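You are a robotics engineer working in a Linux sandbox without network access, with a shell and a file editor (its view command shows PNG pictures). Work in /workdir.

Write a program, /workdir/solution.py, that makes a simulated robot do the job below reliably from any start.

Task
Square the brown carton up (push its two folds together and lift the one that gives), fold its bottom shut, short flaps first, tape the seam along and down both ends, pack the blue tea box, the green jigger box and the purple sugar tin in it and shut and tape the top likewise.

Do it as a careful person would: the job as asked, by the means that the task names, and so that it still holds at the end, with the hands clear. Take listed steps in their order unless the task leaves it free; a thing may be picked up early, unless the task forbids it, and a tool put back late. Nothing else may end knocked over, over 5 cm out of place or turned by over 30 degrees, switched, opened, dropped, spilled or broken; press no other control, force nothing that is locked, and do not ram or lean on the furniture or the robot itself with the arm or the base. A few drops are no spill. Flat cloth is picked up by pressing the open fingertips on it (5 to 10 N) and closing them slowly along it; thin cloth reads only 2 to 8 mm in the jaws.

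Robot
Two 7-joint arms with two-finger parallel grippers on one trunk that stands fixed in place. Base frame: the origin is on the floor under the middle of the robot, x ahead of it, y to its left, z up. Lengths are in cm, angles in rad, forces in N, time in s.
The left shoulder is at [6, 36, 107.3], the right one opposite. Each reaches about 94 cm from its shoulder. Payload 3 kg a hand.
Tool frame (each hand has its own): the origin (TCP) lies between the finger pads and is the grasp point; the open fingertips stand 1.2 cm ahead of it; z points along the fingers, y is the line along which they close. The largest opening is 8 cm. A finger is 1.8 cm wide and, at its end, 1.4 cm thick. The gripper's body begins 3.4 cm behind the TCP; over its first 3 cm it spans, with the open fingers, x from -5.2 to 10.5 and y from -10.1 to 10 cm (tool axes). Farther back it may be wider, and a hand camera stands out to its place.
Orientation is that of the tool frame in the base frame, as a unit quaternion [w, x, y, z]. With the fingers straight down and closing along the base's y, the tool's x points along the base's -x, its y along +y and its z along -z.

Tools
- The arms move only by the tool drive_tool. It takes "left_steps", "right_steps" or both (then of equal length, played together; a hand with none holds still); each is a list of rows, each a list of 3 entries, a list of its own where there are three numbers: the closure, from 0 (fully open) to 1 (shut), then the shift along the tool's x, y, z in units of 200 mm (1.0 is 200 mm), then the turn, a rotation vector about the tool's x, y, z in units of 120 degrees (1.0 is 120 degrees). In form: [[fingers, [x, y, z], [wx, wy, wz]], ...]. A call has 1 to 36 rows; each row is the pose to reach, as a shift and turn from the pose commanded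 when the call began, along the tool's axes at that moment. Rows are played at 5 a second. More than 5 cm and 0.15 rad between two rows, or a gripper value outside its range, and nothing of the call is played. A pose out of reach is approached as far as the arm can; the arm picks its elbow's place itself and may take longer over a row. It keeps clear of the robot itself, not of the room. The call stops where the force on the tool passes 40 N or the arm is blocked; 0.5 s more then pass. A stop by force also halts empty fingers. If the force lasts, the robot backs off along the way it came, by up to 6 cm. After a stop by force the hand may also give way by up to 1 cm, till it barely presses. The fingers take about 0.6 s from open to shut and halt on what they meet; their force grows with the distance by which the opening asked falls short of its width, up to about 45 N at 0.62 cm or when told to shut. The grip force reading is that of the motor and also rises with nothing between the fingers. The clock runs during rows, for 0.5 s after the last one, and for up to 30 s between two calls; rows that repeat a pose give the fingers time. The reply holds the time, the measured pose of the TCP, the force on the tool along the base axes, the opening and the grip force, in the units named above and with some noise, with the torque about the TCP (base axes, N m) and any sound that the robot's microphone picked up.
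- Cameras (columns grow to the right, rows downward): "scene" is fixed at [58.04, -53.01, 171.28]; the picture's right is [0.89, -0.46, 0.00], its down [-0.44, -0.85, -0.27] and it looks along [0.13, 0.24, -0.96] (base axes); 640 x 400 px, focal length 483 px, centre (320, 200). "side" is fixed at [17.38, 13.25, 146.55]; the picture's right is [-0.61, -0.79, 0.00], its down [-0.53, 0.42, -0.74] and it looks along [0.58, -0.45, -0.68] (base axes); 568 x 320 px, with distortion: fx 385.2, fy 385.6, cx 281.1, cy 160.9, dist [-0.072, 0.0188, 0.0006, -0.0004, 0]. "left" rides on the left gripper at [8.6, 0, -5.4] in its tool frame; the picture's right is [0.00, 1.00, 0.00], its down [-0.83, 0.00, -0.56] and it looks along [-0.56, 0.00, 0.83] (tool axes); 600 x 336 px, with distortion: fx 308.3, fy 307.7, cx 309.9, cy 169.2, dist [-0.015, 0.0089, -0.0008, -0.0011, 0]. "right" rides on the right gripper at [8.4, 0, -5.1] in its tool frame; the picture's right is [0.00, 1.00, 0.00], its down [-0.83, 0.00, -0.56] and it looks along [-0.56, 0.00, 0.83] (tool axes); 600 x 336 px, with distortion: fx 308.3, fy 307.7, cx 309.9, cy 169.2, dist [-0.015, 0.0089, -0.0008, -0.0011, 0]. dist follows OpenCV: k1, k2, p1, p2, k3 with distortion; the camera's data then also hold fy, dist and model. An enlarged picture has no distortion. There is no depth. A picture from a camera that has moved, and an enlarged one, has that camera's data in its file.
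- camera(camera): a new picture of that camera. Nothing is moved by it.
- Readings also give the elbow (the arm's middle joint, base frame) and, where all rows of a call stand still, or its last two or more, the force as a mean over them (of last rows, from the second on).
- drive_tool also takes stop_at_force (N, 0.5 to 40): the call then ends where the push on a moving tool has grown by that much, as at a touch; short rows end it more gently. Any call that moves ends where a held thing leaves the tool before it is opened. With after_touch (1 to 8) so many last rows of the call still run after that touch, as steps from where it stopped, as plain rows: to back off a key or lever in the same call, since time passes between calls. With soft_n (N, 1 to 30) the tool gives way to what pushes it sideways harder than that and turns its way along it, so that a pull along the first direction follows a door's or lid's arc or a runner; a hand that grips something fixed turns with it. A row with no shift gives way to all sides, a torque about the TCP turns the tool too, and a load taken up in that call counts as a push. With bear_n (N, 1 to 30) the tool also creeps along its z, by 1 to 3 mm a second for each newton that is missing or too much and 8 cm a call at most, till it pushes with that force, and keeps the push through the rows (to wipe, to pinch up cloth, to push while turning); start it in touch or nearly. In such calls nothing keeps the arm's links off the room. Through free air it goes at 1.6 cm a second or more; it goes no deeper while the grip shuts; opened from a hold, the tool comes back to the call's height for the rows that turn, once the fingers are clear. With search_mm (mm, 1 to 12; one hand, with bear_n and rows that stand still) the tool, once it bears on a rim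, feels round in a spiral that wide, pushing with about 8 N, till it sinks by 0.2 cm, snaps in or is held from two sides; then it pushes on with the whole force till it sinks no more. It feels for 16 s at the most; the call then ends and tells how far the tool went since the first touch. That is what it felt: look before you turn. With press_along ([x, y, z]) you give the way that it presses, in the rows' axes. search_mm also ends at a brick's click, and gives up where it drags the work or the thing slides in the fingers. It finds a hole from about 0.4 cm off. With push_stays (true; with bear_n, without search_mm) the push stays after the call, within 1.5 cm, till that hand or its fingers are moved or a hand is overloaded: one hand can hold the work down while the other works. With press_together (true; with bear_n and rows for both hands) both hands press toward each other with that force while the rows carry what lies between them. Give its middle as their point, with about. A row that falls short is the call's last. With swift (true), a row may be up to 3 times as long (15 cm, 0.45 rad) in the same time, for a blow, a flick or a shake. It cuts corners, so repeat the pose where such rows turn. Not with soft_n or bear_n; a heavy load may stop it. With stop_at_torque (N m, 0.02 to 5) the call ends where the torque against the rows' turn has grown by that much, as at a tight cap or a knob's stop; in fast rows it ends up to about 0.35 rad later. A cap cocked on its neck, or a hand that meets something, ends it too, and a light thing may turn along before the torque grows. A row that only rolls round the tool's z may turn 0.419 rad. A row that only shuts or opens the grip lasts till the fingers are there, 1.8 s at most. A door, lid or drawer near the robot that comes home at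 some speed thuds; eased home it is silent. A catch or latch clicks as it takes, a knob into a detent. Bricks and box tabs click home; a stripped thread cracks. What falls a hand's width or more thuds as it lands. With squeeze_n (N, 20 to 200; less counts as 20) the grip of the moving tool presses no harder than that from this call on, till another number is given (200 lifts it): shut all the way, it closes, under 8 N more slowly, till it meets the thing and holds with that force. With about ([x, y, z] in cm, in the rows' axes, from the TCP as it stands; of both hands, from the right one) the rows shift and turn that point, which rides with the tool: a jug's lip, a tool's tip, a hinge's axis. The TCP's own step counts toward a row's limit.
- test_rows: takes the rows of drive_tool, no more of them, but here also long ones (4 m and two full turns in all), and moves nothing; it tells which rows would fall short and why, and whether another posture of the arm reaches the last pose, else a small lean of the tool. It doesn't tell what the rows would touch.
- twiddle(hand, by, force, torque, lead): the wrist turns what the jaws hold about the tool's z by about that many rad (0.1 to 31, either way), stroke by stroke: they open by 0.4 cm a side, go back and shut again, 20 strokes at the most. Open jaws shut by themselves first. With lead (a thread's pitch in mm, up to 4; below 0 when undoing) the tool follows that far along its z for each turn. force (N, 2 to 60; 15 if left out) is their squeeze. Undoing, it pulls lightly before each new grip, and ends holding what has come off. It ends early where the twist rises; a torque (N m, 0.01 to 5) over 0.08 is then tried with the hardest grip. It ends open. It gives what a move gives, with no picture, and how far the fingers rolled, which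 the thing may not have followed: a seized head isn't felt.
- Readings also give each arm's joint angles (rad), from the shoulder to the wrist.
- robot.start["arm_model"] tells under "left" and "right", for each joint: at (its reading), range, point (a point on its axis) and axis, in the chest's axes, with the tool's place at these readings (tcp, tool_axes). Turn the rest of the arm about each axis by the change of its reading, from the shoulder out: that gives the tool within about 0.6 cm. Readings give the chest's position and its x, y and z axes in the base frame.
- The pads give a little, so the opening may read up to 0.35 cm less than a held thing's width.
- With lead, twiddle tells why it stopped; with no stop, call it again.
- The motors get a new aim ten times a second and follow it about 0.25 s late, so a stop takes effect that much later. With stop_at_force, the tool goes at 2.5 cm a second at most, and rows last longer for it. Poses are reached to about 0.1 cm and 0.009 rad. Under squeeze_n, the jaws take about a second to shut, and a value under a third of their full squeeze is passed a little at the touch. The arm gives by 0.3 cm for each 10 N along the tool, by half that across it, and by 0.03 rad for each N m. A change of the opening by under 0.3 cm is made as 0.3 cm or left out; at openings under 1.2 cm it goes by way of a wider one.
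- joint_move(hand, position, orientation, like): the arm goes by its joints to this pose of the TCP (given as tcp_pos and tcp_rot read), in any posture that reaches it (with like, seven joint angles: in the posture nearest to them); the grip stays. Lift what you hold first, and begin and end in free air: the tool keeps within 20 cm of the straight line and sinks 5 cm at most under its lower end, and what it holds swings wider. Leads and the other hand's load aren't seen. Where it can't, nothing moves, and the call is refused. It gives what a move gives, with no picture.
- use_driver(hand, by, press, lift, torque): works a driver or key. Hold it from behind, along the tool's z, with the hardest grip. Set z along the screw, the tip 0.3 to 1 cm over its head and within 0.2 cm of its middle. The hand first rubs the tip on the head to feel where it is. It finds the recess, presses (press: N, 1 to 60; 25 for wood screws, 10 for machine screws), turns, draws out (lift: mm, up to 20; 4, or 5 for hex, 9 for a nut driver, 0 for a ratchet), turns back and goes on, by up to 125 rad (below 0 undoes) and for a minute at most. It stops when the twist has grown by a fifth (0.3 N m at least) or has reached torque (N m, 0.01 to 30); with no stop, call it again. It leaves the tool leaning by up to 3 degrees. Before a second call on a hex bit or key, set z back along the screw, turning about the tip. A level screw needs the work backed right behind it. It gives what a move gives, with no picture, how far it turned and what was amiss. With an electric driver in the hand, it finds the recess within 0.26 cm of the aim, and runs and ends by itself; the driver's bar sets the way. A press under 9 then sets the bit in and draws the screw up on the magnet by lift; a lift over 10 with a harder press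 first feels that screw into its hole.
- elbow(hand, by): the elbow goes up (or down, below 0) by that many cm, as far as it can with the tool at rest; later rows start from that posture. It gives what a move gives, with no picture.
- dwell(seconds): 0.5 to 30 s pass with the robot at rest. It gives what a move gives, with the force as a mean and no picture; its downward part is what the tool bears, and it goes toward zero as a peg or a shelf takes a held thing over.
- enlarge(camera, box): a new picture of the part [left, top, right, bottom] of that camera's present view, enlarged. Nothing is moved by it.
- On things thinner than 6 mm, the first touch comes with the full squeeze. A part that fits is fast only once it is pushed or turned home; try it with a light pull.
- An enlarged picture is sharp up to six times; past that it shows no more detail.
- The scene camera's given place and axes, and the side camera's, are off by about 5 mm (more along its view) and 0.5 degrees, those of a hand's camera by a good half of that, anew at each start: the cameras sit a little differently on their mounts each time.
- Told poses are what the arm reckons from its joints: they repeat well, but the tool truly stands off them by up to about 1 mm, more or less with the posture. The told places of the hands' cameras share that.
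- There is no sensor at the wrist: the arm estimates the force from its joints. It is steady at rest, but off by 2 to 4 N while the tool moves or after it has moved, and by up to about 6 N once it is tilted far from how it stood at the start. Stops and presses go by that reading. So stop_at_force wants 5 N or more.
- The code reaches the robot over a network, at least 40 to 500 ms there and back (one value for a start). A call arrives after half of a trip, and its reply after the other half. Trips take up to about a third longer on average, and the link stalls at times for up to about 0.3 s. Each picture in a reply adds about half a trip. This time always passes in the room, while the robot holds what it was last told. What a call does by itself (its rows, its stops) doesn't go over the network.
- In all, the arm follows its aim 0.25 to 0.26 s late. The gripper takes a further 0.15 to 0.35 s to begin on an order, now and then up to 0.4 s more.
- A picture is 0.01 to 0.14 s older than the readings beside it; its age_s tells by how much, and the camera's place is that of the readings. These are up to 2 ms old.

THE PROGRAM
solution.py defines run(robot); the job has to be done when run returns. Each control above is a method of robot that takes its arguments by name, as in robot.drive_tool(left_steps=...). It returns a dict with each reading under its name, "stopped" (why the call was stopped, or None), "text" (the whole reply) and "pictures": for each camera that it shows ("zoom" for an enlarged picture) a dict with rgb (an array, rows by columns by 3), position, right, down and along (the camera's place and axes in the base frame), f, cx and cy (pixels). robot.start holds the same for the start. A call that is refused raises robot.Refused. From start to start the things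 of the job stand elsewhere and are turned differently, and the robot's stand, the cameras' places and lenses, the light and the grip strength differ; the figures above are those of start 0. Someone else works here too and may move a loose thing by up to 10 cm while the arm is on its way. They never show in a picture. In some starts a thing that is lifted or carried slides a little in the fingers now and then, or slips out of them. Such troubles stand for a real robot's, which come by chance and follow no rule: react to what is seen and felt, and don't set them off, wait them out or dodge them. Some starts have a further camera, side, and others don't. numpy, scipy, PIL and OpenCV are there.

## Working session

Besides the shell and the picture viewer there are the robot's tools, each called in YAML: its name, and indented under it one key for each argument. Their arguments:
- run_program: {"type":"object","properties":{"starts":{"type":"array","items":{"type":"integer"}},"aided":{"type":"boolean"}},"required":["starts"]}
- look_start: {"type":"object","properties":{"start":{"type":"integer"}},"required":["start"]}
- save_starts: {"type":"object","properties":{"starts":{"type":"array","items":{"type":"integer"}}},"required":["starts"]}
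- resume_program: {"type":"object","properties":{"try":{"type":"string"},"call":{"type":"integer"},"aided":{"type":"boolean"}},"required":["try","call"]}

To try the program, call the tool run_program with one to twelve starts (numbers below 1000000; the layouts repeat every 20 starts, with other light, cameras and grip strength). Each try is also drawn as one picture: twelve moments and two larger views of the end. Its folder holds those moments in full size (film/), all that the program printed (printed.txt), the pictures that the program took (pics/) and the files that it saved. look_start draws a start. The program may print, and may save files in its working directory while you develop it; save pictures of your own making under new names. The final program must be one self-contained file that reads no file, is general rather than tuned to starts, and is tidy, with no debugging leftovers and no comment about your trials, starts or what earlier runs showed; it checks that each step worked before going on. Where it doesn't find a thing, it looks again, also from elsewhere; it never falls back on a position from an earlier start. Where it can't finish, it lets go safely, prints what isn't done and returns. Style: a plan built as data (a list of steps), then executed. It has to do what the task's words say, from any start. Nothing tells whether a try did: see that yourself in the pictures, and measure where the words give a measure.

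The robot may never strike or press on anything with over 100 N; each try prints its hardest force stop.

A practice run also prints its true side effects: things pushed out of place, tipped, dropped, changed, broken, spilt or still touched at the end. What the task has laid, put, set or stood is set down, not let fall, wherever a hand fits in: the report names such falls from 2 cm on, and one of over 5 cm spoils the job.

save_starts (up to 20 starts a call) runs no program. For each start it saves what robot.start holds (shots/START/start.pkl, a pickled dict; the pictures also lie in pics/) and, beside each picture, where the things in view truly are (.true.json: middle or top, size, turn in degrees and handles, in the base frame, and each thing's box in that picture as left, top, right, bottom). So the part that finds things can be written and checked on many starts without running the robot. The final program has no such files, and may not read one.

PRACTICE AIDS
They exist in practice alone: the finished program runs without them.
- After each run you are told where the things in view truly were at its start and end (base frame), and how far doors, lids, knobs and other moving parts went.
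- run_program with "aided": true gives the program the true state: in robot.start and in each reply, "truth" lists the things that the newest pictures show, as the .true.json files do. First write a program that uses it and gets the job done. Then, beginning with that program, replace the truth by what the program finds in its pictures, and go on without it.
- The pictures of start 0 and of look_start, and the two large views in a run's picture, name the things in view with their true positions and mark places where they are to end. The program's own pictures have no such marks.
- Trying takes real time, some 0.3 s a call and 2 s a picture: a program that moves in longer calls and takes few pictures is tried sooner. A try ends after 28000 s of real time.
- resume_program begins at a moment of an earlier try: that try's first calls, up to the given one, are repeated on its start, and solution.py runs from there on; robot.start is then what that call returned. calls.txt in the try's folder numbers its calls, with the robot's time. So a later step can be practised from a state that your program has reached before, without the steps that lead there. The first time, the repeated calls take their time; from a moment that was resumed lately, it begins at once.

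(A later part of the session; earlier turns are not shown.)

```bash
cd /workdir; ls; cat build; wc -l prog/*.py; cat prog/a_geom.py prog/b_rig.py
```

```text
build
dry.py
ends.py
gam.py
lay.py
log.py
mk
mont.py
pics
prog
runs
shots
solution.py
src
st.py
st1.py
start0
t1.py
tools.py
v
#!/usr/bin/env python3
"""build [aided|sight|final] [last=N] [from=RUN:STEP] [v]"""
import sys, json, glob
a = sys.argv[1:]; opt = dict(x.split('=') for x in a if '=' in x)
R = lambda n: open('/workdir/prog/%s.py' % n).read()
s = R('a_geom') + R('b_rig') + R('c_aided' if 'aided' in a else 'c_sight') + R('d_job')
if 'final' in a:
    s += R('e_run')
else:
    state, first = None, 0
    if 'from' in opt:
        run, first = opt['from'].split(':'); first = int(first)
        d = glob.glob('/workdir/runs/%s*' % run)[0]
        state = [j for j in map(json.loads, open(d + '/states.txt')) if j['step'] == first][0]
        print('resume', d, 'call', state['call'])
    s += '\nEDGE, GUN = %s, (%s)' % (opt.get('edge', 52), opt.get('gun', '75, -65.1, 10'))
    s += '\nINSPECT = %r' % ('inspect' in a)
    s += '\nSTATE = %r\nFIRST, LAST, VERBOSE = %d, %d, %r\n' % (state, first, int(opt.get('last', 99)), 'v' in a) + R('z_dev')
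open('/workdir/solution.py', 'w').write(s)
  129 prog/a_geom.py
  214 prog/b_rig.py
   37 prog/c_aided.py
  285 prog/c_sight.py
  627 prog/d_job.py
   68 prog/z_dev.py
 1360 total
"""Squares a flat carton up, shuts and tapes its bottom, packs three things and shuts and tapes its top."""
import itertools
import math

import cv2
import numpy as np
from scipy.optimize import least_squares
from scipy.spatial.transform import Rotation

# ---------------------------------------------------------------- geometry (cm, degrees, N)

X, Y, Z = np.eye(3)
TABLE = 74.0
HANDS = ('left', 'right')
SIDE = {'left': -1, 'right': 1}


def vec(*parts):
    return np.array(parts, float)


def unit(v):
    return np.asarray(v, float) / np.linalg.norm(v)


def sind(angle):
    return math.sin(math.radians(angle))


def cosd(angle):
    return math.cos(math.radians(angle))


def wrap(angle, period=360):
    return (angle + period / 2) % period - period / 2


def heading(yaw):
    return vec(cosd(yaw), sind(yaw), 0)


def bearing(v):
    return math.degrees(math.atan2(v[1], v[0]))


def spin(rotvec):
    return cv2.Rodrigues(np.asarray(rotvec, float))[0]


def rotvec_of(R):
    return Rotation.from_matrix(R).as_rotvec()


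def rot(axis, angle):
    return spin(unit(axis) * math.radians(angle))


def frame(z, x):
    """The tool's axes, fingers along z and the camera's side toward x."""
    z = unit(z)
    x = unit(x - z * (x @ z))
    return np.column_stack([x, np.cross(z, x), z])


def upright(yaw, pitch=0.0, roll=0.0):
    """Fingers down and the camera toward yaw; pitch swings the fingers toward the camera's side, roll across."""
    return frame(-Z, heading(yaw)) @ rot(Y, pitch) @ rot(X, roll)


def facing(side, across, slope, camera, roll=0.0):
    """One of two hands that point at each other along `across`, sloping down; camera 1 is above, -1 below."""
    up = rot(across, -roll) @ Z
    inward = -side * across
    return frame(inward * cosd(slope) - up * sind(slope), camera * (up * cosd(slope) + inward * sind(slope)))


class Place:
    """A position and a turn on the table."""

    def __init__(self, x, y, yaw):
        self.c, self.yaw = vec(x, y, TABLE), yaw
        self.ex, self.ey = heading(yaw), heading(yaw + 90)

    def at(self, x=0.0, y=0.0, z=0.0):
        return self.c + x * self.ex + y * self.ey + z * Z

    def shifted(self, x=0.0, y=0.0, turn=0.0):
        return Place(*self.at(x, y)[:2], self.yaw + turn)

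    def toward(self, other, share):
        return Place(*(self.c + (other.c - self.c) * share)[:2], self.yaw + wrap(other.yaw - self.yaw) * share)

    def distance(self, other):
        return float(np.linalg.norm(self.c - other.c))

    def near(self, other, cm, degrees, period=360):
        return self.distance(other) <= cm and abs(wrap(self.yaw - other.yaw, period)) <= degrees

    def __repr__(self):
        return '(%.2f, %.2f, %.1f deg)' % (self.c[0], self.c[1], self.yaw)


# The fingers: the tips stand ahead of the TCP, and have this half width and this thickness.
TIP, TIP_HALF, TIP_THICK = 1.24, 0.9, 1.4

# The carton: half its outer length and width, the board, and its shut end's height above the table.
HALF_LENGTH, HALF_WIDTH, BOARD = 9.85, 6.85, 0.35
LONG_PANEL, SHORT_PANEL = 19.0, 13.0
BOTTOM_UP, TOP_UP = 16.88, 10.5
# Each pair of flaps: the hinges' distance from the middle, their depth under the shut end, the flaps' length.
FLAPS = {'short': (9.67, 0.58, 5.9), 'long': (6.67, 0.18, 6.6)}

# The things to pack: length, width and height.
BLUE, GREEN, TIN = 'blue tea box', 'green jigger box', 'purple sugar tin'
SIZES = {BLUE: (9.5, 5.0, 4.2), GREEN: (9.0, 4.4, 4.2), TIN: (5.6, 5.6, 4.0)}

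# The tape gun as it lies, x from the handle toward the roller: where it is held, and the roller's axis.
GUN_GRASP, GUN_ROLLER = vec(-5.0, -1.75, 2.9), vec(14.15, -4.9, 2.9)
ROLLER_RADIUS, HANDLE_WIDTH = 1.35, 2.2


class Trouble(Exception):
    """A step did not go as it should."""


def need(condition, complaint):
    if not condition:
        raise Trouble(complaint)


# ---------------------------------------------------------------- the arms

class Arm:
    """The joint model of one arm."""

    def __init__(self, model, chest):
        self.zero = np.array(model['at'])
        self.low, self.high = np.array(model['range']).T
        self.points = np.array(model['point']) + chest
        self.axes = np.array([unit(axis) for axis in model['axis']])
        self.tcp = np.array(model['tcp']) + chest
        self.R = Rotation.from_matrix(np.array(model['tool_axes']).T).as_matrix()
        self.shoulder = self.points[1]
        wrist = self.R.T @ (self.points[5] - self.tcp)
        self.wrist_back, self.wrist_aside = -wrist[2], math.hypot(*wrist[:2])

    def forward(self, q):
        R, t = np.eye(3), np.zeros(3)
        points, axes = np.empty((7, 3)), np.empty((7, 3))
        for i in range(7):
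            points[i], axes[i] = R @ self.points[i] + t, R @ self.axes[i]
            R = R @ spin(self.axes[i] * (q[i] - self.zero[i]))
            t = points[i] - R @ self.points[i]
        return R @ self.tcp + t, R @ self.R, points, axes

    def solve(self, p, R, q, margin=0.1, free=(1, 1, 1, 1, 1, 1, 1)):
        """Joint angles near q that bring the tool to this pose, and by how much they miss it."""
        low, high = self.low + margin, self.high - margin
        for _ in range(30):
            now, turned, points, axes = self.forward(q)
            error = np.r_[(p - now) / 30, rotvec_of(R @ turned.T)]
            if np.linalg.norm(error) < 1e-3:
                break
            J = np.vstack([np.cross(axes, now - points).T / 30, axes.T]) * free
            for _ in range(2):
                step = J.T @ np.linalg.solve(J @ J.T + 2e-3 * np.eye(6), error)
                J = J * ~(((q <= low) & (step < 0)) | ((q >= high) & (step > 0)))
            q = np.clip(q + step * min(1.0, 0.4 / (np.abs(step).max() + 1e-9)), low, high)
        return q, 30 * np.linalg.norm(error)

    def posture(self, p, R):
        """Joint angles for this pose with the elbow up, or None."""
        toward = bearing(p - R[:, 2] * self.wrist_back - self.shoulder) - bearing(self.tcp - self.shoulder)
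        swing = self.zero[0] + self.zero[2] + self.axes[0][2] * math.radians(toward)
        for roll in (0.0, -2.6, 1.5):
            q, miss = self.solve(p, R, vec(swing, 0.6, 0, 1.6, 0, 1.1, roll), 0.15, (1, 1, 0, 1, 1, 1, 1))
            if miss < 0.2:
                return q
        return None

    def spare(self, p, R):
        """How much reach is left at this pose."""
        d = R.T @ (self.shoulder - p)
        return 71.6 - math.hypot(d[2] + self.wrist_back, math.hypot(*d[:2]) - self.wrist_aside)


class Rig:
    """Both arms, moved through way points in the base frame."""

    REST = {'left': vec(46, 30, 106), 'right': vec(44, -46, 106)}

    def __init__(self, robot):
        self.robot, self.reply = robot, robot.start
        chest = np.array(robot.start['chest position'])
        self.arm = {h: Arm(robot.start['arm_model'][h], chest) for h in HANDS}
        self.aim = {h: self.pose(h) for h in HANDS}
        self.closure = {h: 1 - self.width(h) / 8 for h in HANDS}
        self.sounds = []

    def pose(self, hand):
        w, x, y, z = self.reply[hand + '_tcp_rot']
        return np.array(self.reply[hand + '_tcp_pos'], float), Rotation.from_quat([x, y, z, w]).as_matrix()

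    def force(self, hand):
        return np.array(self.reply[hand + '_force'], float)

    def torque(self, hand):
        return np.array(self.reply[hand + '_torque'], float)

    def width(self, hand):
        return self.reply[hand + '_width']

    def joints(self, hand):
        return np.array(self.reply[hand + '_joint angles'], float)

    def note(self, reply):
        self.reply = reply
        if reply.get('heard'):
            self.sounds.append(str(reply['heard']))

    def heard(self, sound):
        return any(sound in s for s in self.sounds)

    def rows(self, paths, step, turn):
        """Cuts way points (position, axes, closure; None keeps the last) into rows that all hands play together."""
        last = {h: (*self.aim[h], self.closure[h]) for h in paths}
        rows = {h: [] for h in paths}
        for points in zip(*paths.values()):
            goal = {h: tuple(old if new is None else new for old, new in zip(last[h], (*point, None, None)))
                    for h, point in zip(paths, points)}
            moves = {h: (goal[h][0] - last[h][0], rotvec_of(last[h][1].T @ goal[h][1])) for h in paths}
            count = max(max(1, math.ceil(np.linalg.norm(d) / step), math.ceil(np.linalg.norm(w) / turn))
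                        for d, w in moves.values())
            for h, (d, w) in moves.items():
                rows[h] += [(last[h][0] + d * k / count, last[h][1] @ spin(w * k / count), goal[h][2])
                            for k in range(1, count + 1)]
            last = goal
        return rows

    def play(self, paths, step=4.0, turn=0.13, **options):
        """Plays the paths. False if a touch that was asked for ended them; any other stop is trouble."""
        rows = self.rows(paths, step, turn)
        for first in range(0, len(next(iter(rows.values()))), 36):
            part = {h: rows[h][first:first + 36] for h in rows}
            steps = {}
            for h in part:
                p0, R0 = self.aim[h]
                steps[h + '_steps'] = [[float(np.clip(closure, 0, 1)), (R0.T @ (p - p0) / 20).tolist(),
                                        (rotvec_of(R0.T @ R) / math.radians(120)).tolist()]
                                       for p, R, closure in part[h]]
            self.note(self.robot.drive_tool(**steps, **options))
            stopped, short = self.reply['stopped'], False
            for h in part:
                p, R, self.closure[h] = part[h][-1]
                now = self.pose(h)
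                off = np.linalg.norm(now[0] - p) > 2.2 or np.linalg.norm(rotvec_of(now[1].T @ R)) > 0.12
                self.aim[h] = now if stopped or off else (p, R)
                short |= off
            if stopped:
                need('stop_at_force' in options, 'a move was stopped: %s' % stopped)
                return False
            need(not short, 'an arm fell short of its aim')
        return True

    def go(self, hand, p=None, R=None, closure=None, **options):
        return self.play({hand: [(p, R, closure)]}, **options)

    def shift(self, hand, by, **options):
        return self.go(hand, self.aim[hand][0] + by, **options)

    def both(self, pose, stations, **options):
        """Plays pose(side, *station) on both hands."""
        return self.play({h: [pose(SIDE[h], *np.atleast_1d(s)) for s in stations] for h in HANDS}, **options)

    def jaws(self, hand, closure, rows=3, **options):
        self.play({hand: [(None, None, closure)] * rows}, **options)

    def wait(self, seconds):
        self.note(self.robot.dwell(seconds=seconds))

    def route(self, hand, p, R, count=12):
        """A straight way to a pose, on which the wrist turns as its joints allow."""
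        arm, start, q0 = self.arm[hand], self.aim[hand][0], self.joints(hand)
        q1 = arm.posture(p, R)
        need(q1 is not None, 'the %s arm does not reach there' % hand)
        return [(start + (p - start) * k, arm.forward(q0 + (q1 - q0) * k)[1])
                for k in np.linspace(0, 1, count + 1)[1:-1]] + [(p, R)]

    def travel(self, goals, closure=None):
        """Takes each hand through free air to its pose, and raises an elbow that has strayed."""
        self.play({h: [(*pose, closure) for pose in self.route(h, *goals[h])] for h in goals})
        for h in goals:
            if abs(self.joints(h)[2]) > 0.3:
                self.note(self.robot.elbow(hand=h, by=20))

    def above(self, hand, p, R, height):
        """The pose lifted to this height above the table, drawn in where the reach runs out."""
        p = vec(p[0], p[1], max(p[2], TABLE + height))
        while self.arm[hand].spare(p, R) < 0.3 and p[0] > 50:
            p = p + unit((self.arm[hand].shoulder - p) * (1, 1, 0)) * 0.5
        return p, R

    def rise(self, hands, height):
        paths = {h: [self.above(h, *self.aim[h], height)] for h in hands if self.aim[h][0][2] < TABLE + height - 0.1}
        if paths:
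            self.play(paths)

    def rest(self, hands=HANDS):
        """Takes the hands up and out of the way, fingers down."""
        hands = [h for h in hands if np.linalg.norm(self.aim[h][0] - self.REST[h]) > 0.5]
        if hands:
            self.rise(hands, 27)
            self.travel({h: (self.REST[h], upright(180)) for h in hands})

    def within_reach(self, hand, p, R):
        """The pose, leaning away from the shoulder as little as the reach demands."""
        across = np.cross(p - self.arm[hand].shoulder, Z)
        for lean in range(0, 25, 3):
            leaning = rot(across, lean) @ R
            if self.arm[hand].spare(p, leaning) > 0.6:
                break
        return p, leaning

    def forces(self):
        return {h: self.force(h) for h in HANDS}

    def push(self, hand, direction, free):
        """How hard a hand pushes this way, against the readings taken before the touch."""
        return float((free[hand] - self.force(hand)) @ direction)

    def bear(self, hands, direction, free, wanted, give=0.04, limit=1.2):
        """Moves hands that are in touch, or nearly, till each pushes with about the wanted force; gives how far."""
        moved = dict.fromkeys(hands, 0.0)
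        for _ in range(5):
            lack = {h: wanted - self.push(h, direction, free) for h in hands}
            lack = {h: n if n > 0.2 * wanted else min(0, n + max(6, 0.5 * wanted)) for h, n in lack.items()}
            if not any(lack.values()):
                break
            by = {h: np.clip(moved[h] + np.clip(lack[h] * give, -0.4, 0.4), -limit, limit) - moved[h] for h in hands}
            self.play({h: [(self.aim[h][0] + direction * by[h],)] for h in hands}, step=0.2)
            moved = {h: moved[h] + by[h] for h in hands}
        need(all(self.push(h, direction, free) > 0.4 * wanted for h in hands), 'nothing is there to press on')
        return moved
```

```bash
cd /workdir; cat prog/d_job.py
```

```text
# ---------------------------------------------------------------- poses of the hands

def clasp(side, middle, across, half, gap, roll):
    """One of two hands whose fingertips press opposite walls, rolled about the line between them."""
    slope = 13 * cosd(roll)
    out = half + gap + TIP * cosd(slope) + TIP_HALF * abs(sind(slope))
    return (middle + side * across * out + rot(across, -roll) @ Z * TIP * sind(slope),
            facing(side, across, slope, 1, roll))


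class Flaps:
    """A pair of opposite flaps, one for each hand. Their angle is 0 when upright and 90 when shut."""

    def __init__(self, carton, top, pair):
        self.span, depth, self.length = FLAPS[pair]
        nearer = (0, 0) if top != TOP_UP else (0, -3) if pair == 'short' else (-3.5, 0)
        self.middle = carton.at(*nearer, top - depth)
        self.across = carton.ex if pair == 'short' else -carton.ey

    def axes(self, side, angle):
        """The hinge, the way along the flap and the normal of its outer face."""
        out = side * self.across
        return self.middle + out * self.span, Z * cosd(angle) - out * sind(angle), Z * sind(angle) + out * cosd(angle)

    def on_face(self, side, angle, radius, slope, gap=0.0, camera=-1, face=1):
        """Fingertips on the outer face (or the inner one, -1), this far from the hinge."""
        hinge, along, normal = self.axes(side, angle)
        R = facing(side, self.across, slope, camera)
        corner = vec(TIP_HALF * np.clip(-6 * face * (R[:, 0] @ normal), -1, 1), 0, TIP)
        return hinge + along * radius + face * normal * (BOARD / 2 + gap) - R @ corner, R

    def on_edge(self, side, angle, slope, gap=0.0):
        """The sides of the fingers against the flap's end."""
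        hinge, along, normal = self.axes(side, angle)
        R = facing(side, self.across, slope, -1)
        return hinge + along * self.length + normal * BOARD / 2 + R[:, 0] * (TIP_HALF + gap), R


def clearance(points, blocks):
    """How far the points keep from things (place, size) that stand on the table."""
    gaps = [np.inf]
    for place, size in blocks:
        d = points - place.at(z=size[2] / 2)
        beyond = np.abs(np.column_stack([d @ place.ex, d @ place.ey, d[:, 2]])) - np.array(size) / 2
        gaps.append((np.linalg.norm(np.maximum(beyond, 0), axis=1) + np.minimum(beyond.max(axis=1), 0)).min())
    return min(gaps)


class Grasp:
    """A way of holding one of the things. Turn is the hand's yaw against the thing's, back its offset from the middle."""

    BODY = np.array([(x, y, -3.4) for x in (-3.2, 0, 3.2) for y in np.linspace(-10, 10, 11)]
                    + [(x, y, -3.4) for x in (-5.2, 6.7, 10.5) for y in (-2.1, 0, 2.1)])

    def __init__(self, name, hand, turn, pitch=0, roll=0, back=0.0, depth=2.2, skew=0):
        self.name, self.hand, self.turn, self.skew = name, hand, turn, skew
        self.pitch, self.roll, self.back, self.depth = pitch, roll, back, depth
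        self.width = SIZES[name][1]
        self.opening = 8.0 if skew or roll else min(8.0, self.width + 2.4)
        self.closure = 1 - self.opening / 8

    def pose(self, place, held=False):
        """The hand's pose; once held, the thing has lined up with the pads."""
        yaw = place.yaw + self.turn
        p = place.at(z=SIZES[self.name][2] - self.depth + TIP * cosd(self.pitch) + 0.02 * abs(self.roll)) - heading(yaw) * self.back
        if held:
            return p, upright(yaw, self.pitch)
        return p - heading(yaw + 90) * 0.047 * self.roll, upright(yaw + self.skew, self.pitch, self.roll)

    def clear(self, place, blocks, held=False):
        """Whether the open hand keeps off the table and the other things."""
        p, R = self.pose(place, held)
        fingers = np.array([(x, side * (self.opening / 2 + out), z) for x in (-TIP_HALF, TIP_HALF) for side in (-1, 1)
                            for out, z in ((0, TIP), (TIP_THICK, TIP), (2.0, -1.0), (2.6, -3.4))])
        body = p + self.BODY @ R.T
        points = np.vstack([body, p + fingers @ R.T])
        return (points[:, 2].min() > TABLE + 0.3 and clearance(points, blocks) > 0.4
                and clearance(body, [(place, SIZES[self.name])]) > 0.3)


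def moving_grasps(name):
    """Ways to take a thing wherever it stands, the plainest first."""
    round_thing = name == TIN
    ways = itertools.product(HANDS, range(0, 360, 20 if round_thing else 180), (0,) if round_thing else (0, -11, 11, -22, 22),
                             (0, -10, 10, -20, 20, -30, 30, 40, 48), (0, -9, 9, -17, 17), (0, 1) if round_thing else (0, -2, 2, 3))
    ways = [way for way in ways if not (round_thing and way[5] and way[3] < 30)]

    def awkwardness(way):
        hand, _, skew, pitch, roll, back = way
        return 45 * (hand == 'right') + 2 * abs(skew) + abs(pitch) + 2.5 * abs(roll) + 8 * abs(back)
    return (Grasp(name, hand, turn, pitch, roll, back, skew=skew)
            for hand, turn, skew, pitch, roll, back in sorted(ways, key=awkwardness))


def packing_grasps(name):
    """Shallow grasps, so that the thing reaches far down into the carton; a box hangs with one end low."""
    if name == TIN:
        return (Grasp(name, 'left', turn, pitch, depth=1.1) for pitch in (0, 8) for turn in range(180, 540, 20))
    return (Grasp(name, 'left', turn, 15, back=2.3, depth=1.2) for turn in (0, 180))


# ---------------------------------------------------------------- the job

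class Bench:
    """Where the work is done: as near to the robot as the table's edge allows."""

    def __init__(self, edge):
        self.edge, x = edge, max(66.5, edge + 9)
        y = np.interp(x, (66.5, 72), (-9, -2))
        self.flat = Place(x, y - 4, -85)      # the flat carton's lower long wall, ex toward the fold that gives
        self.taping = Place(x, min(y, -6), -20)   # the standing carton, ex along its seam
        self.packing = Place(x, y, -40) if x > 67.5 else self.taping
        first = max(60, edge + 3.5)
        self.shelf = [Place(x, y, yaw) for y in (25, 22) for xs in (np.linspace(first, min(first + 20, 84.5), 3), np.arange(first, 86, 1.5))
                      for yaw in (90, 270) for x in xs]
        self.relay = [Place(x + dx, y, yaw) for y in (0, 4, -4, 8, -8, 12) for dx in (0, -3, 3, 6) for yaw in range(0, 360, 45)]


HOVER = 5.5


class Job:
    """The steps of the job. Each begins and ends with the hands off the work, and raises Trouble if it fails."""

    def __init__(self, robot):
        self.rig = Rig(robot)
        self.sight = Sight(self.rig)
        self.items = {}
        self.bench = self.carton = self.gun = self.held = None
        self.top = None

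    def survey(self):
        self.rig.rest()
        self.bench = Bench(self.sight.table_edge())
        self.items = {name: self.sight.item(name) for name in SIZES}
        self.carton = self.sight.flat()

    # ---- the three things

    def blocks(self, but):
        """All that stands on the table, but one thing."""
        if self.top is None:
            carton = [(self.carton.shifted(LONG_PANEL / 2 - 3), (32, 23.4, 1.2))]
        else:
            carton = [(self.carton, (31.5, 13, 11.5)), (self.carton, (19, 27, 11.5))]
        return carton + [(place, SIZES[name]) for name, place in self.items.items() if name != but]

    def choose(self, grasps, place, held=False):
        for grasp in grasps:
            arm, (p, R) = self.rig.arm[grasp.hand], grasp.pose(place, held)
            if (arm.spare(p, R) > 0.5 and grasp.clear(place, self.blocks(grasp.name), held)
                    and arm.posture(p, R) is not None):
                return grasp
        return None

    def hover(self, hand, p, R, closure=None, height=HOVER, over=16):
        """Brings a hand above a pose, by a way that clears whatever is lower than `over`."""
        rig = self.rig
        now, turned = rig.aim[hand]
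        if np.linalg.norm((p - now)[:2]) > 3 or np.linalg.norm(rotvec_of(turned.T @ R)) > 0.3:
            rig.rise([hand], over)
            rig.travel({hand: rig.above(hand, p, R, over)}, closure)
        rig.go(hand, p + Z * height, R, closure)

    def take(self, name, grasps, over=16):
        """Grips a thing. It is looked at again from just above, since it may have been moved meanwhile."""
        rig, grasp = self.rig, None
        for _ in range(6):
            place = self.items[name]
            last, grasp = grasp, self.choose(itertools.chain([grasp] if grasp else [], grasps(name)), place)
            need(grasp, 'no hand can get at the %s' % name)
            if last and last.hand != grasp.hand:
                rig.rest([last.hand])
            self.hover(grasp.hand, *grasp.pose(place), grasp.closure, over=over)
            self.items[name] = self.sight.item(name, place, grasp.hand)
            if self.items[name].near(place, 1.0, 8, 180):
                break
        else:
            raise Trouble('the %s is not where it was seen' % name)
        p, R = grasp.pose(self.items[name])
        rig.go(grasp.hand, p + Z * 4, R)
        need(rig.go(grasp.hand, p, step=1.0, stop_at_force=9), 'the fingers met something on the way down')
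        rig.jaws(grasp.hand, 1, squeeze_n=20)
        self.held = grasp
        self.check_hold()
        rig.shift(grasp.hand, Z * 3)
        self.check_hold()
        return grasp

    def check_hold(self):
        grasp = self.held
        if not -0.6 < self.rig.width(grasp.hand) - grasp.width < 0.9:
            self.held = None
            self.rig.jaws(grasp.hand, 0)
            self.rig.rest()
            self.items[grasp.name] = self.sight.item(grasp.name)
            raise Trouble('the %s is not in the fingers' % grasp.name)

    def set_down(self, place):
        rig, grasp = self.rig, self.held
        p, R = grasp.pose(place, held=True)
        self.hover(grasp.hand, p, R, height=1.8, over=10)
        self.check_hold()
        rig.go(grasp.hand, p - Z * 0.5, step=0.25, stop_at_force=7)
        rig.jaws(grasp.hand, grasp.closure)
        self.held, self.items[grasp.name] = None, place
        rig.rise([grasp.hand], 12)

    def free_spot(self, grasp):
        """Where the held thing can be set down: on the left for good, or by the right hand for the left one."""
        name = grasp.name
        length, width, _ = SIZES[name]
        for spot in (self.bench.shelf if grasp.hand == 'left' else []) + self.bench.relay:
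            spot = spot.shifted(turn=-grasp.turn)
            outline = np.array([spot.at(x * length, y * width, 1) for x in np.linspace(-0.5, 0.5, 5) for y in (-0.5, 0, 0.5)])
            if (clearance(outline, self.blocks(name)) > 3.5 and self.choose([grasp], spot, held=True)
                    and self.choose(packing_grasps(name), spot)):
                return spot
        return None

    def make_room(self):
        """Sets the three things aside, in a row on the left; what only the right hand reaches is handed on."""
        for _ in range(8):
            waiting = [name for name, place in self.items.items() if not self.aside(name)]
            if not waiting:
                return self.rig.rest()
            ways = [self.choose(moving_grasps(name), self.items[name]) for name in waiting]
            ways = sorted(filter(None, ways), key=lambda g: (g.hand, -self.items[g.name].c[1]))
            need(ways, 'no hand can get at the %s' % waiting[0])
            self.rig.rest([h for h in HANDS if h != ways[0].hand])
            grasp = self.take(ways[0].name, moving_grasps)
            self.set_down(self.free_spot(grasp) or self.items[grasp.name])
        raise Trouble('the things are still in the way')

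    def aside(self, name):
        place = self.items[name]
        return place.c[1] > 20 and self.choose(packing_grasps(name), place) is not None

    # ---- the flat carton

    def drag(self):
        """Slides the flat carton toward its place under the fingertips: one hand fetches it, two turn it."""
        rig, flat = self.rig, self.carton
        start, goal = flat.shifted(LONG_PANEL / 2 - 3), self.bench.flat.shifted(LONG_PANEL / 2 - 3)
        far = start.distance(goal) > 4
        hands, spread = (('right',), 0) if far else (HANDS, 9)
        turn = 0 if far else np.clip(wrap(goal.yaw - start.yaw), -50, 50)

        def pose(hand, share, height):
            out = SIDE[hand] * heading(-90 + turn * (share - 0.5))
            p = start.toward(goal, share).at(z=TIP + height) + out * spread
            return rig.within_reach(hand, p, upright(bearing(out)))
        rig.rise(hands, 14)
        rig.travel({h: pose(h, 0, 12) for h in hands}, 0.5)
        rig.play({h: [pose(h, 0, 5)] for h in hands})
        self.carton = self.sight.flat(flat)
        if self.carton.near(flat, 2, 8):
            rig.play({h: [pose(h, 0, 1.9)] for h in hands}, step=1.0)
            free = rig.forces()
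            rig.play({h: [pose(h, 0, 0.65)] for h in hands}, step=0.25)
            sunk = rig.bear(hands, -Z, free, 9)
            rig.play({h: [pose(h, k, 0.65 - sunk[h]) for k in np.linspace(0, 1, 16)] for h in hands}, step=1.5)
            rig.rise(hands, 14)
            self.carton = self.sight.flat(Place(*goal.c[:2], start.yaw + turn).shifted(3 - LONG_PANEL / 2))

    def lay_out(self):
        for _ in range(9):
            if self.carton.near(self.bench.flat, 2, 6):
                return
            self.drag()
        raise Trouble('the flat carton does not follow the fingers')

    def fold_pose(self, side, opened, press=0.0, lift=0.0, lean=None, roll=None):
        """A hand at one fold of the carton, whose walls are opened by this angle while it rolls on its lower edge."""
        if roll is None:
            level = bearing((LONG_PANEL + SHORT_PANEL * cosd(opened), SHORT_PANEL * sind(opened)))
            roll = level * np.interp(opened, (12, 50), (0, 1)) + np.interp(opened, (100, 148), (0, 15))
        if side < 0:
            x, z = LONG_PANEL * (0.5 - cosd(roll)), LONG_PANEL * sind(roll)
            lean = np.interp(opened, (30, 110, 148), (0, 28, 39)) if lean is None else lean
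        else:
            x, z = LONG_PANEL / 2 + SHORT_PANEL * cosd(opened - roll), SHORT_PANEL * sind(opened - roll)
            lean = np.interp(opened, (30, 110), (0, 10))
        R = rot(self.carton.ey, side * lean) @ frame(-Z, side * self.carton.ex)
        below = np.interp(opened, (15, 50), (0.27 if side < 0 else 0.65, 0.8))
        touch = vec(-TIP_HALF - BOARD * min(1, opened / 50), 0, TIP - below)
        return self.carton.at(x - side * press, 0, BOARD + z + lift) - R @ touch, R

    def squeeze(self, free):
        return np.mean([self.rig.push(h, -SIDE[h] * self.carton.ex, free) for h in HANDS])

    def square_up(self):
        """Pushes the two folds together, lifts the one that gives and folds the walls on till they stay square."""
        rig = self.rig
        for _ in range(4):
            self.lay_out()
            flat = self.carton
            rig.rise(HANDS, 14)
            rig.travel({h: self.fold_pose(SIDE[h], 2, -1.3, 13) for h in HANDS}, 0.35)
            rig.both(self.fold_pose, [(2, -1.3, 5)])
< truncated lines 303-324 >
...* k, 0, 0, np.interp(k, (0, 0.5, 1), (31, 40, 35)), 47.7 - 41.7 * k)
                                  for k in np.linspace(0.1, 1, 10)])
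        rig.play({h: [(rig.aim[h][0] + SIDE[h] * self.carton.ex * (3 - SIDE[h]),)] for h in HANDS}, step=0.4)
        rig.play({h: [(rig.aim[h][0] * (1, 1, 0) + SIDE[h] * self.carton.ex * 3 + Z * (TABLE + 25),)] for h in HANDS})
        self.carton = self.sight.tube(self.carton)

    # ---- the squared carton

    def grip_walls(self, pose, across):
        """Closes both hands, standing 1 cm off, on the walls; gives the readings from before."""
        rig = self.rig
        free = rig.forces()
        rig.both(pose, [-0.45], step=0.25)
        need(np.mean([rig.push(h, -SIDE[h] * across, free) for h in HANDS]) > 3, 'the carton is not between the hands')
        return free

    def stand_up(self):
        """Lifts the tube between the fingertips and stands it with the bottom flaps up."""
        rig, tube = self.rig, self.carton
        goal = Place(*self.bench.taping.c[:2], self.bench.flat.yaw)

        def pose(side, gap, turned=0, height=HALF_WIDTH):
            place = tube.toward(goal, turned / 90)
            middle = place.at(z=height) + rot(place.ex, -turned) @ (1.2 * Z - 1.5 * place.ey)
            return clasp(side, middle, place.ex, HALF_LENGTH, gap, turned - 25)
        rig.rise(HANDS, 25)
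        rig.travel({h: (tube.at(SIDE[h] * 19, 0, 25), facing(SIDE[h], tube.ex, 55, 1)) for h in HANDS}, 0.35)
        rig.both(pose, [(4, 0, 12), (1.2, 0, HALF_WIDTH)])
        self.grip_walls(pose, tube.ex)
        rig.both(pose, [(-0.45, a, min(15, 10 + a / 6)) for a in range(0, 91, 6)] + [(-0.45, 90, 12.3)], step=2)
        rig.both(pose, [(-0.45, 90, 11.7), (1, 90, 11.7)], step=0.25)
        rig.both(pose, [(5, 90, 13)])
        rig.play({h: [(goal.at(SIDE[h] * 19, 0, 27), facing(SIDE[h], goal.ex, 40, 1))] for h in HANDS})
        self.top = BOTTOM_UP
        self.carton = self.sight.standing(goal, self.top, short=0, long=0)

    def fold_bottom_short_flaps(self):
        """Folds them well past square and holds them, so that they stay down under the long flaps."""
        rig, flaps = self.rig, Flaps(self.carton, self.top, 'short')

        def pose(side, angle, gap=0):
            return flaps.on_face(side, angle, np.interp(angle, (30, 60, 90, 125, 140), (4, 3, 2, 1.7, 1.9)),
                                 np.interp(angle, (0, 90, 125, 150), (25, 35, 45, 50)), gap, camera=1)
        rig.rise(HANDS, 27)
        rig.travel({h: flaps.on_face(SIDE[h], 0, 10, 40, 7, camera=1) for h in HANDS}, 0.35)
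        rig.both(pose, [(0, 2)])
        rig.both(pose, range(0, 151, 5))
        rig.wait(15)
        rig.both(pose, range(140, 40, -10))
        rig.play({h: [flaps.on_face(SIDE[h], 0, 10, 40, 6, camera=1)] for h in HANDS})
        self.carton = self.sight.standing(self.carton, self.top, short=84, long=0)

    def turn_carton(self):
        """Turns the carton on the table by one of its long flaps, so that the tape gun can follow its seam."""
        rig, start = self.rig, self.carton
        goal = self.bench.packing if self.top == TOP_UP else self.bench.taping
        if start.near(goal, 1.5, 4):
            return

        def pose(share, lift):
            place = start.toward(goal, share)
            return place.at(0, -FLAPS['long'][0], self.top + 4.9 + lift), upright(place.yaw)
        rig.rest(['left'])
        rig.rise(['right'], self.top + 13)
        rig.travel({'right': pose(0, 8)}, 0.5)
        need(rig.go('right', *pose(0, 0), step=1.0, stop_at_force=9), 'the fingers met the flap\'s edge')
        rig.jaws('right', 1, 5, squeeze_n=20)
        need(0.1 < rig.width('right') < 0.8, 'the flap is not in the fingers')
        rig.play({'right': [pose(k, 0.1) for k in np.linspace(0, 1, 14)]})
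        rig.jaws('right', 0.5, 4)
        rig.go('right', *pose(1, 8))
        self.carton = self.sight.standing(goal, self.top, short=0 if self.top == TOP_UP else 84, long=0)

    def come_down(self, pose, station, closure):
        """Brings both hands over the carton's flaps and then down to their first poses."""
        rig = self.rig
        rig.rise(HANDS, self.top + 11)
        rig.travel({h: rig.above(h, *pose(SIDE[h], *station), self.top + 11) for h in HANDS}, closure)
        rig.both(pose, [station], step=2.5)

    def draw_back(self):
        """Takes both hands up over the flaps and apart."""
        rig = self.rig
        rig.rise(HANDS, self.top + 11)
        rig.play({h: [(rig.aim[h][0] - SIDE[h] * 9 * Y,)] for h in HANDS})

    def raise_flaps(self, flaps, closure):
        """Pushes splayed flaps up by their ends; a push from below would lift the whole carton."""
        self.come_down(flaps.on_edge, (-80, 90, 1.5), closure)
        self.rig.both(flaps.on_edge, [(a, np.interp(a, (-50, -10), (90, 75))) for a in range(-80, -9, 5)])

    def fold_top_short_flaps(self):
        rig, flaps = self.rig, Flaps(self.carton, self.top, 'short')

        def pose(side, angle):
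            return flaps.on_face(side, angle, np.interp(angle, (0, 45, 90, 140), (4.6, 4, 3, 2.8)), 72)
        self.raise_flaps(flaps, 0.7)
        rig.both(pose, range(0, 148, 7))
        rig.wait(15)
        rig.both(pose, range(140, 40, -10))
        self.draw_back()
        self.carton = self.sight.standing(self.carton, self.top, short=84, long=-82)

    def fold_long_flaps(self):
        rig, flaps = self.rig, Flaps(self.carton, self.top, 'long')

        def pose(side, angle, gap=0):
            return flaps.on_face(side, angle, np.interp(angle, (0, 45, 90), (5.3, 4.5, 3.1)),
                                 np.interp(angle, (0, 60), (72, 50)), gap)
        if self.top == TOP_UP:
            self.raise_flaps(flaps, 0.1)
        else:
            self.come_down(pose, (0, 2), 0.1)
        free = rig.forces()
        for first in (0, 35, 70):
            rig.both(pose, range(first, first + 31, 5))
            need(all(np.linalg.norm(rig.force(h) - free[h]) < 25 for h in HANDS), 'the long flaps are jammed')
        rig.wait(10)
        rig.both(pose, range(90, 20, -10))
        self.draw_back()
        self.carton = self.sight.standing(self.carton, self.top, short=84, long=53)

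    def turn_over(self):
        """Lifts the carton between the fingertips and rolls it half round, onto its taped bottom."""
        rig, start, goal = self.rig, self.carton, self.bench.taping

        def pose(side, gap, roll=-180, height=11.0):
            place = start.toward(goal, 1 + roll / 180)
            return clasp(side, place.at(z=height), -place.ey, HALF_WIDTH, gap, roll)
        rig.rise(HANDS, 30)
        rig.travel({h: (start.at(0, -SIDE[h] * 17, 30), facing(SIDE[h], -start.ey, 60, 1)) for h in HANDS}, 0.35)
        rig.both(pose, [(8, roll, 24 + roll / 45) for roll in range(0, -181, -30)] + [(4, -180, 11), (1.2, -180, 11)])
        self.grip_walls(pose, -start.ey)
        rig.both(pose, [(-0.45, roll, 15.5) for roll in np.linspace(-180, 0, 25)] + [(-0.45, 0, 6.5)], step=2)
        rig.both(pose, [(-0.45, 0, 5.85), (1, 0, 5.85)], step=0.25)
        rig.both(pose, [(5, 0, 8)])
        rig.play({h: [(goal.at(0, -SIDE[h] * 15, 24), facing(SIDE[h], -goal.ey, 45, 1))] for h in HANDS})
        self.top = TOP_UP
        self.carton = self.sight.standing(goal, self.top, short=0, long=0)

    def splay_flaps(self, pair):
        """Bends two top flaps outward till they stay level, so that a hand can come down to the rim."""
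        rig, flaps = self.rig, Flaps(self.carton, self.top, pair)

        def pose(side, angle, gap=0):
            slope = np.interp(angle, (0, 90), (84, 88) if pair == 'short' and side > 0 else (72, 85))
            radius = np.interp(angle, (0, 60, 90, 140), (flaps.length - 1.4, flaps.length - 2, 3.5, 3))
            return flaps.on_face(side, -angle, radius, slope, gap, face=-1)
        self.come_down(pose, (0, 0.8), 0.7 if pair == 'short' else 0.5)
        rig.both(pose, range(0, 146, 5))
        rig.wait(10)
        rig.both(pose, range(135, 45, -10))
        self.draw_back()
        self.carton = self.sight.standing(self.carton, self.top, short=-82 if pair == 'short' else 0, long=-82)

    def pack(self, name, enter, leave):
        """Lowers a thing into the carton at `enter` along the seam, and moves it on to `leave` to make room."""
        rig = self.rig
        rig.rest(['right'])
        grasp = self.take(name, packing_grasps, over=self.top + 9)
        carton = self.carton
        yaw = carton.yaw + (180 if name == TIN else 90)
        R = upright(yaw)

        def point(x, height):
            return carton.at(x, 0, height) - heading(yaw) * 0.8 * grasp.back
        rig.rise(['left'], self.top + 9)
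        rig.travel({'left': (point(enter, self.top + 9), R)})
        self.check_hold()
        rig.go('left', point(enter, self.top + 3))
        rig.go('left', point(enter, self.top - 3.3), step=0.5, stop_at_force=7)
        low = rig.pose('left')[0][2] - TABLE + 0.15
        need(low < self.top - 2, 'the %s does not go into the carton' % name)
        if leave != enter:
            rig.play({'left': [(point(enter, low),), (point(leave + 0.4, low),), (point(leave, low),)]}, step=0.5)
        self.check_hold()
        rig.jaws('left', 1 - (rig.width('left') + 0.8) / 8)
        self.held = None
        del self.items[name]
        rig.rise(['left'], self.top + 9)

    # ---- the tape

    def gun_grasp(self):
        return self.gun.at(*GUN_GRASP), upright(self.gun.yaw + 180)

    def roller(self, x, z, lean):
        """The right hand's pose with the roller at x along the seam and z over the shut flaps, the handle leaning ahead."""
        carton = self.carton
        axes = rot(carton.ey, -lean) @ np.column_stack([-Z, carton.ex, -carton.ey])
        return carton.at(x, 0, self.top + z) + axes @ (GUN_GRASP - GUN_ROLLER), axes * (-1, 1, -1)

    def gun_way(self):
        """The way of the held gun between its place and the carton."""
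        p, R = self.gun_grasp()
        return [(p + Z * 2, R), (p + vec(-2, 1, 13), R), (vec(60, -52, 104), R), (vec(68, -42, 114), self.roller(0, 0, 0)[1])]

    def check_gun(self):
        need(abs(self.rig.width('right') - HANDLE_WIDTH) < 0.5, 'the tape gun is not in the fingers')

    def take_gun(self):
        rig = self.rig
        rig.rise(['right'], 30)
        self.gun = self.sight.gun()
        for _ in range(5):
            place = self.gun
            self.hover('right', *self.gun_grasp(), 0.2, height=6, over=20)
            self.gun = self.sight.gun(place)
            if self.gun.near(place, 1.0, 5):
                break
        p, R = self.gun_grasp()
        rig.go('right', p + Z * 4.5, R)
        need(rig.go('right', p, step=1.0, stop_at_force=9), 'the fingers met the tape gun on the way down')
        rig.jaws('right', 1, 6, squeeze_n=200)
        self.check_gun()
        rig.play({'right': self.gun_way()})
        self.check_gun()

    def put_gun_back(self):
        rig = self.rig
        rig.play({'right': self.gun_way()[::-1]})
        self.check_gun()
        rig.go('right', self.gun_grasp()[0] - Z * 0.2, step=0.25, stop_at_force=10)
        rig.jaws('right', 0.2)
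        rig.rest()

    def hold_down(self, x, y, R):
        """Presses the long flaps shut with the left hand, which also keeps the carton from sliding."""
        rig = self.rig
        rig.rise(['left'], self.top + 10)
        rig.travel({'left': (self.carton.at(x, y, self.top + 10), R)}, 0.2)
        rig.go('left', self.carton.at(x, y, self.top + 8))
        free = rig.forces()
        rig.play({'left': [(self.carton.at(x, y, self.top + 4),), (self.carton.at(x, y, self.top + 1.7), R, 0.5)]}, step=0.7)
        rig.go('left', self.carton.at(x, y, self.top + 0.7), step=0.2)
        rig.bear(['left'], -Z, free, 16)

    def roll(self, stations, step=0.5):
        self.rig.play({'right': [self.roller(*station) for station in stations]}, step=step)
        self.check_gun()

    def press_roller(self, before, station, direction, wanted):
        """Presses the roller on; gives by how much it had to go further than reckoned."""
        self.roll([before])
        free = self.rig.forces()
        self.roll([station], 0.25)
        return self.rig.bear(['right'], direction, free, wanted, give=0.12, limit=0.8)['right']

    def tape_seam(self):
        """Runs the tape up the far end, along the seam and down the near end, and cuts it."""
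        rig, carton = self.rig, self.carton
        self.hold_down(-7, 0, rot(carton.ey, -12) @ upright(carton.yaw + 180))
        self.roll([(16, 1, 5), (13.5, -5.1, 5)], 4)
        rig.sounds.clear()
        x = -self.press_roller((12, -5.1, 5), (10.2, -5.1, 5), -carton.ex, 5.5)
        self.roll([(10.2 + x, -0.6, 5), (10.9 + x, 0.4, 5), (10.5 + x, 1.3, 5), (9.7 + x, 1.9, 5)])
        z = 0.9 - self.press_roller((8.3, 1.9, 5), (8.3, 0.9, 5), -Z, 6)
        self.roll([(6, z, 5)])
        need(rig.heard('rip'), 'the tape did not take on the carton')
        rig.shift('left', Z * 5)
        rig.shift('left', Z * 3 + carton.ey * 20)
        self.roll([(0, z, 25), (-8, z, 45)], 0.6)
        self.hold_down(-1.5, 5, rot(carton.ex, -25) @ upright(carton.yaw - 90))
        self.roll([(-10, z + 0.1, 50), (-12.2, z + 0.1, 55), (-12.2, -1.1, 55)], 0.4)
        x = self.press_roller((-12, -1.4, 55), (-9.7, -1.5, 55), carton.ex, 7)
        self.roll([(-9.7 + x, -6.4, 55)])
        self.roll([(-13, -6.4, 55), (-21, -6.4, 35)], 0.6)
        need(rig.heard('snap'), 'the tape is not cut')
        rig.shift('left', Z * 6)
        rig.shift('left', Z * 5 + carton.ey * 20)
        self.roll([(-18, 0, 20), (-14, 6, 5)], 4)

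    def clear_hands(self):
        self.rig.rest()

    def let_go(self):
        self.rig.rest()


PLAN = [
    ('find the carton and the things', Job.survey),
    ('set the things aside', Job.make_room),
    ('square the carton up', Job.square_up),
    ('stand the carton bottom up', Job.stand_up),
    ('fold the bottom\'s short flaps', Job.fold_bottom_short_flaps),
    ('turn the bottom\'s seam ahead', Job.turn_carton),
    ('fold the bottom\'s long flaps', Job.fold_long_flaps),
    ('take the tape gun', Job.take_gun),
    ('tape the bottom', Job.tape_seam),
    ('put the tape gun back', Job.put_gun_back),
    ('turn the carton over', Job.turn_over),
    ('turn the carton for packing', Job.turn_carton),
    ('bend the top\'s long flaps out', Job.splay_flaps, 'long'),
    ('bend the top\'s short flaps out', Job.splay_flaps, 'short'),
    ('pack the blue tea box', Job.pack, BLUE, 3.3, 3.3),
    ('pack the green jigger box', Job.pack, GREEN, -2.7, 1.1),
    ('pack the purple sugar tin', Job.pack, TIN, -5.3, -5.3),
    ('fold the top\'s short flaps', Job.fold_top_short_flaps),
    ('fold the top\'s long flaps', Job.fold_long_flaps),
    ('take the tape gun again', Job.take_gun),
    ('tape the top', Job.tape_seam),
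    ('put the tape gun back again', Job.put_gun_back),
    ('clear the hands', Job.clear_hands),
]
```

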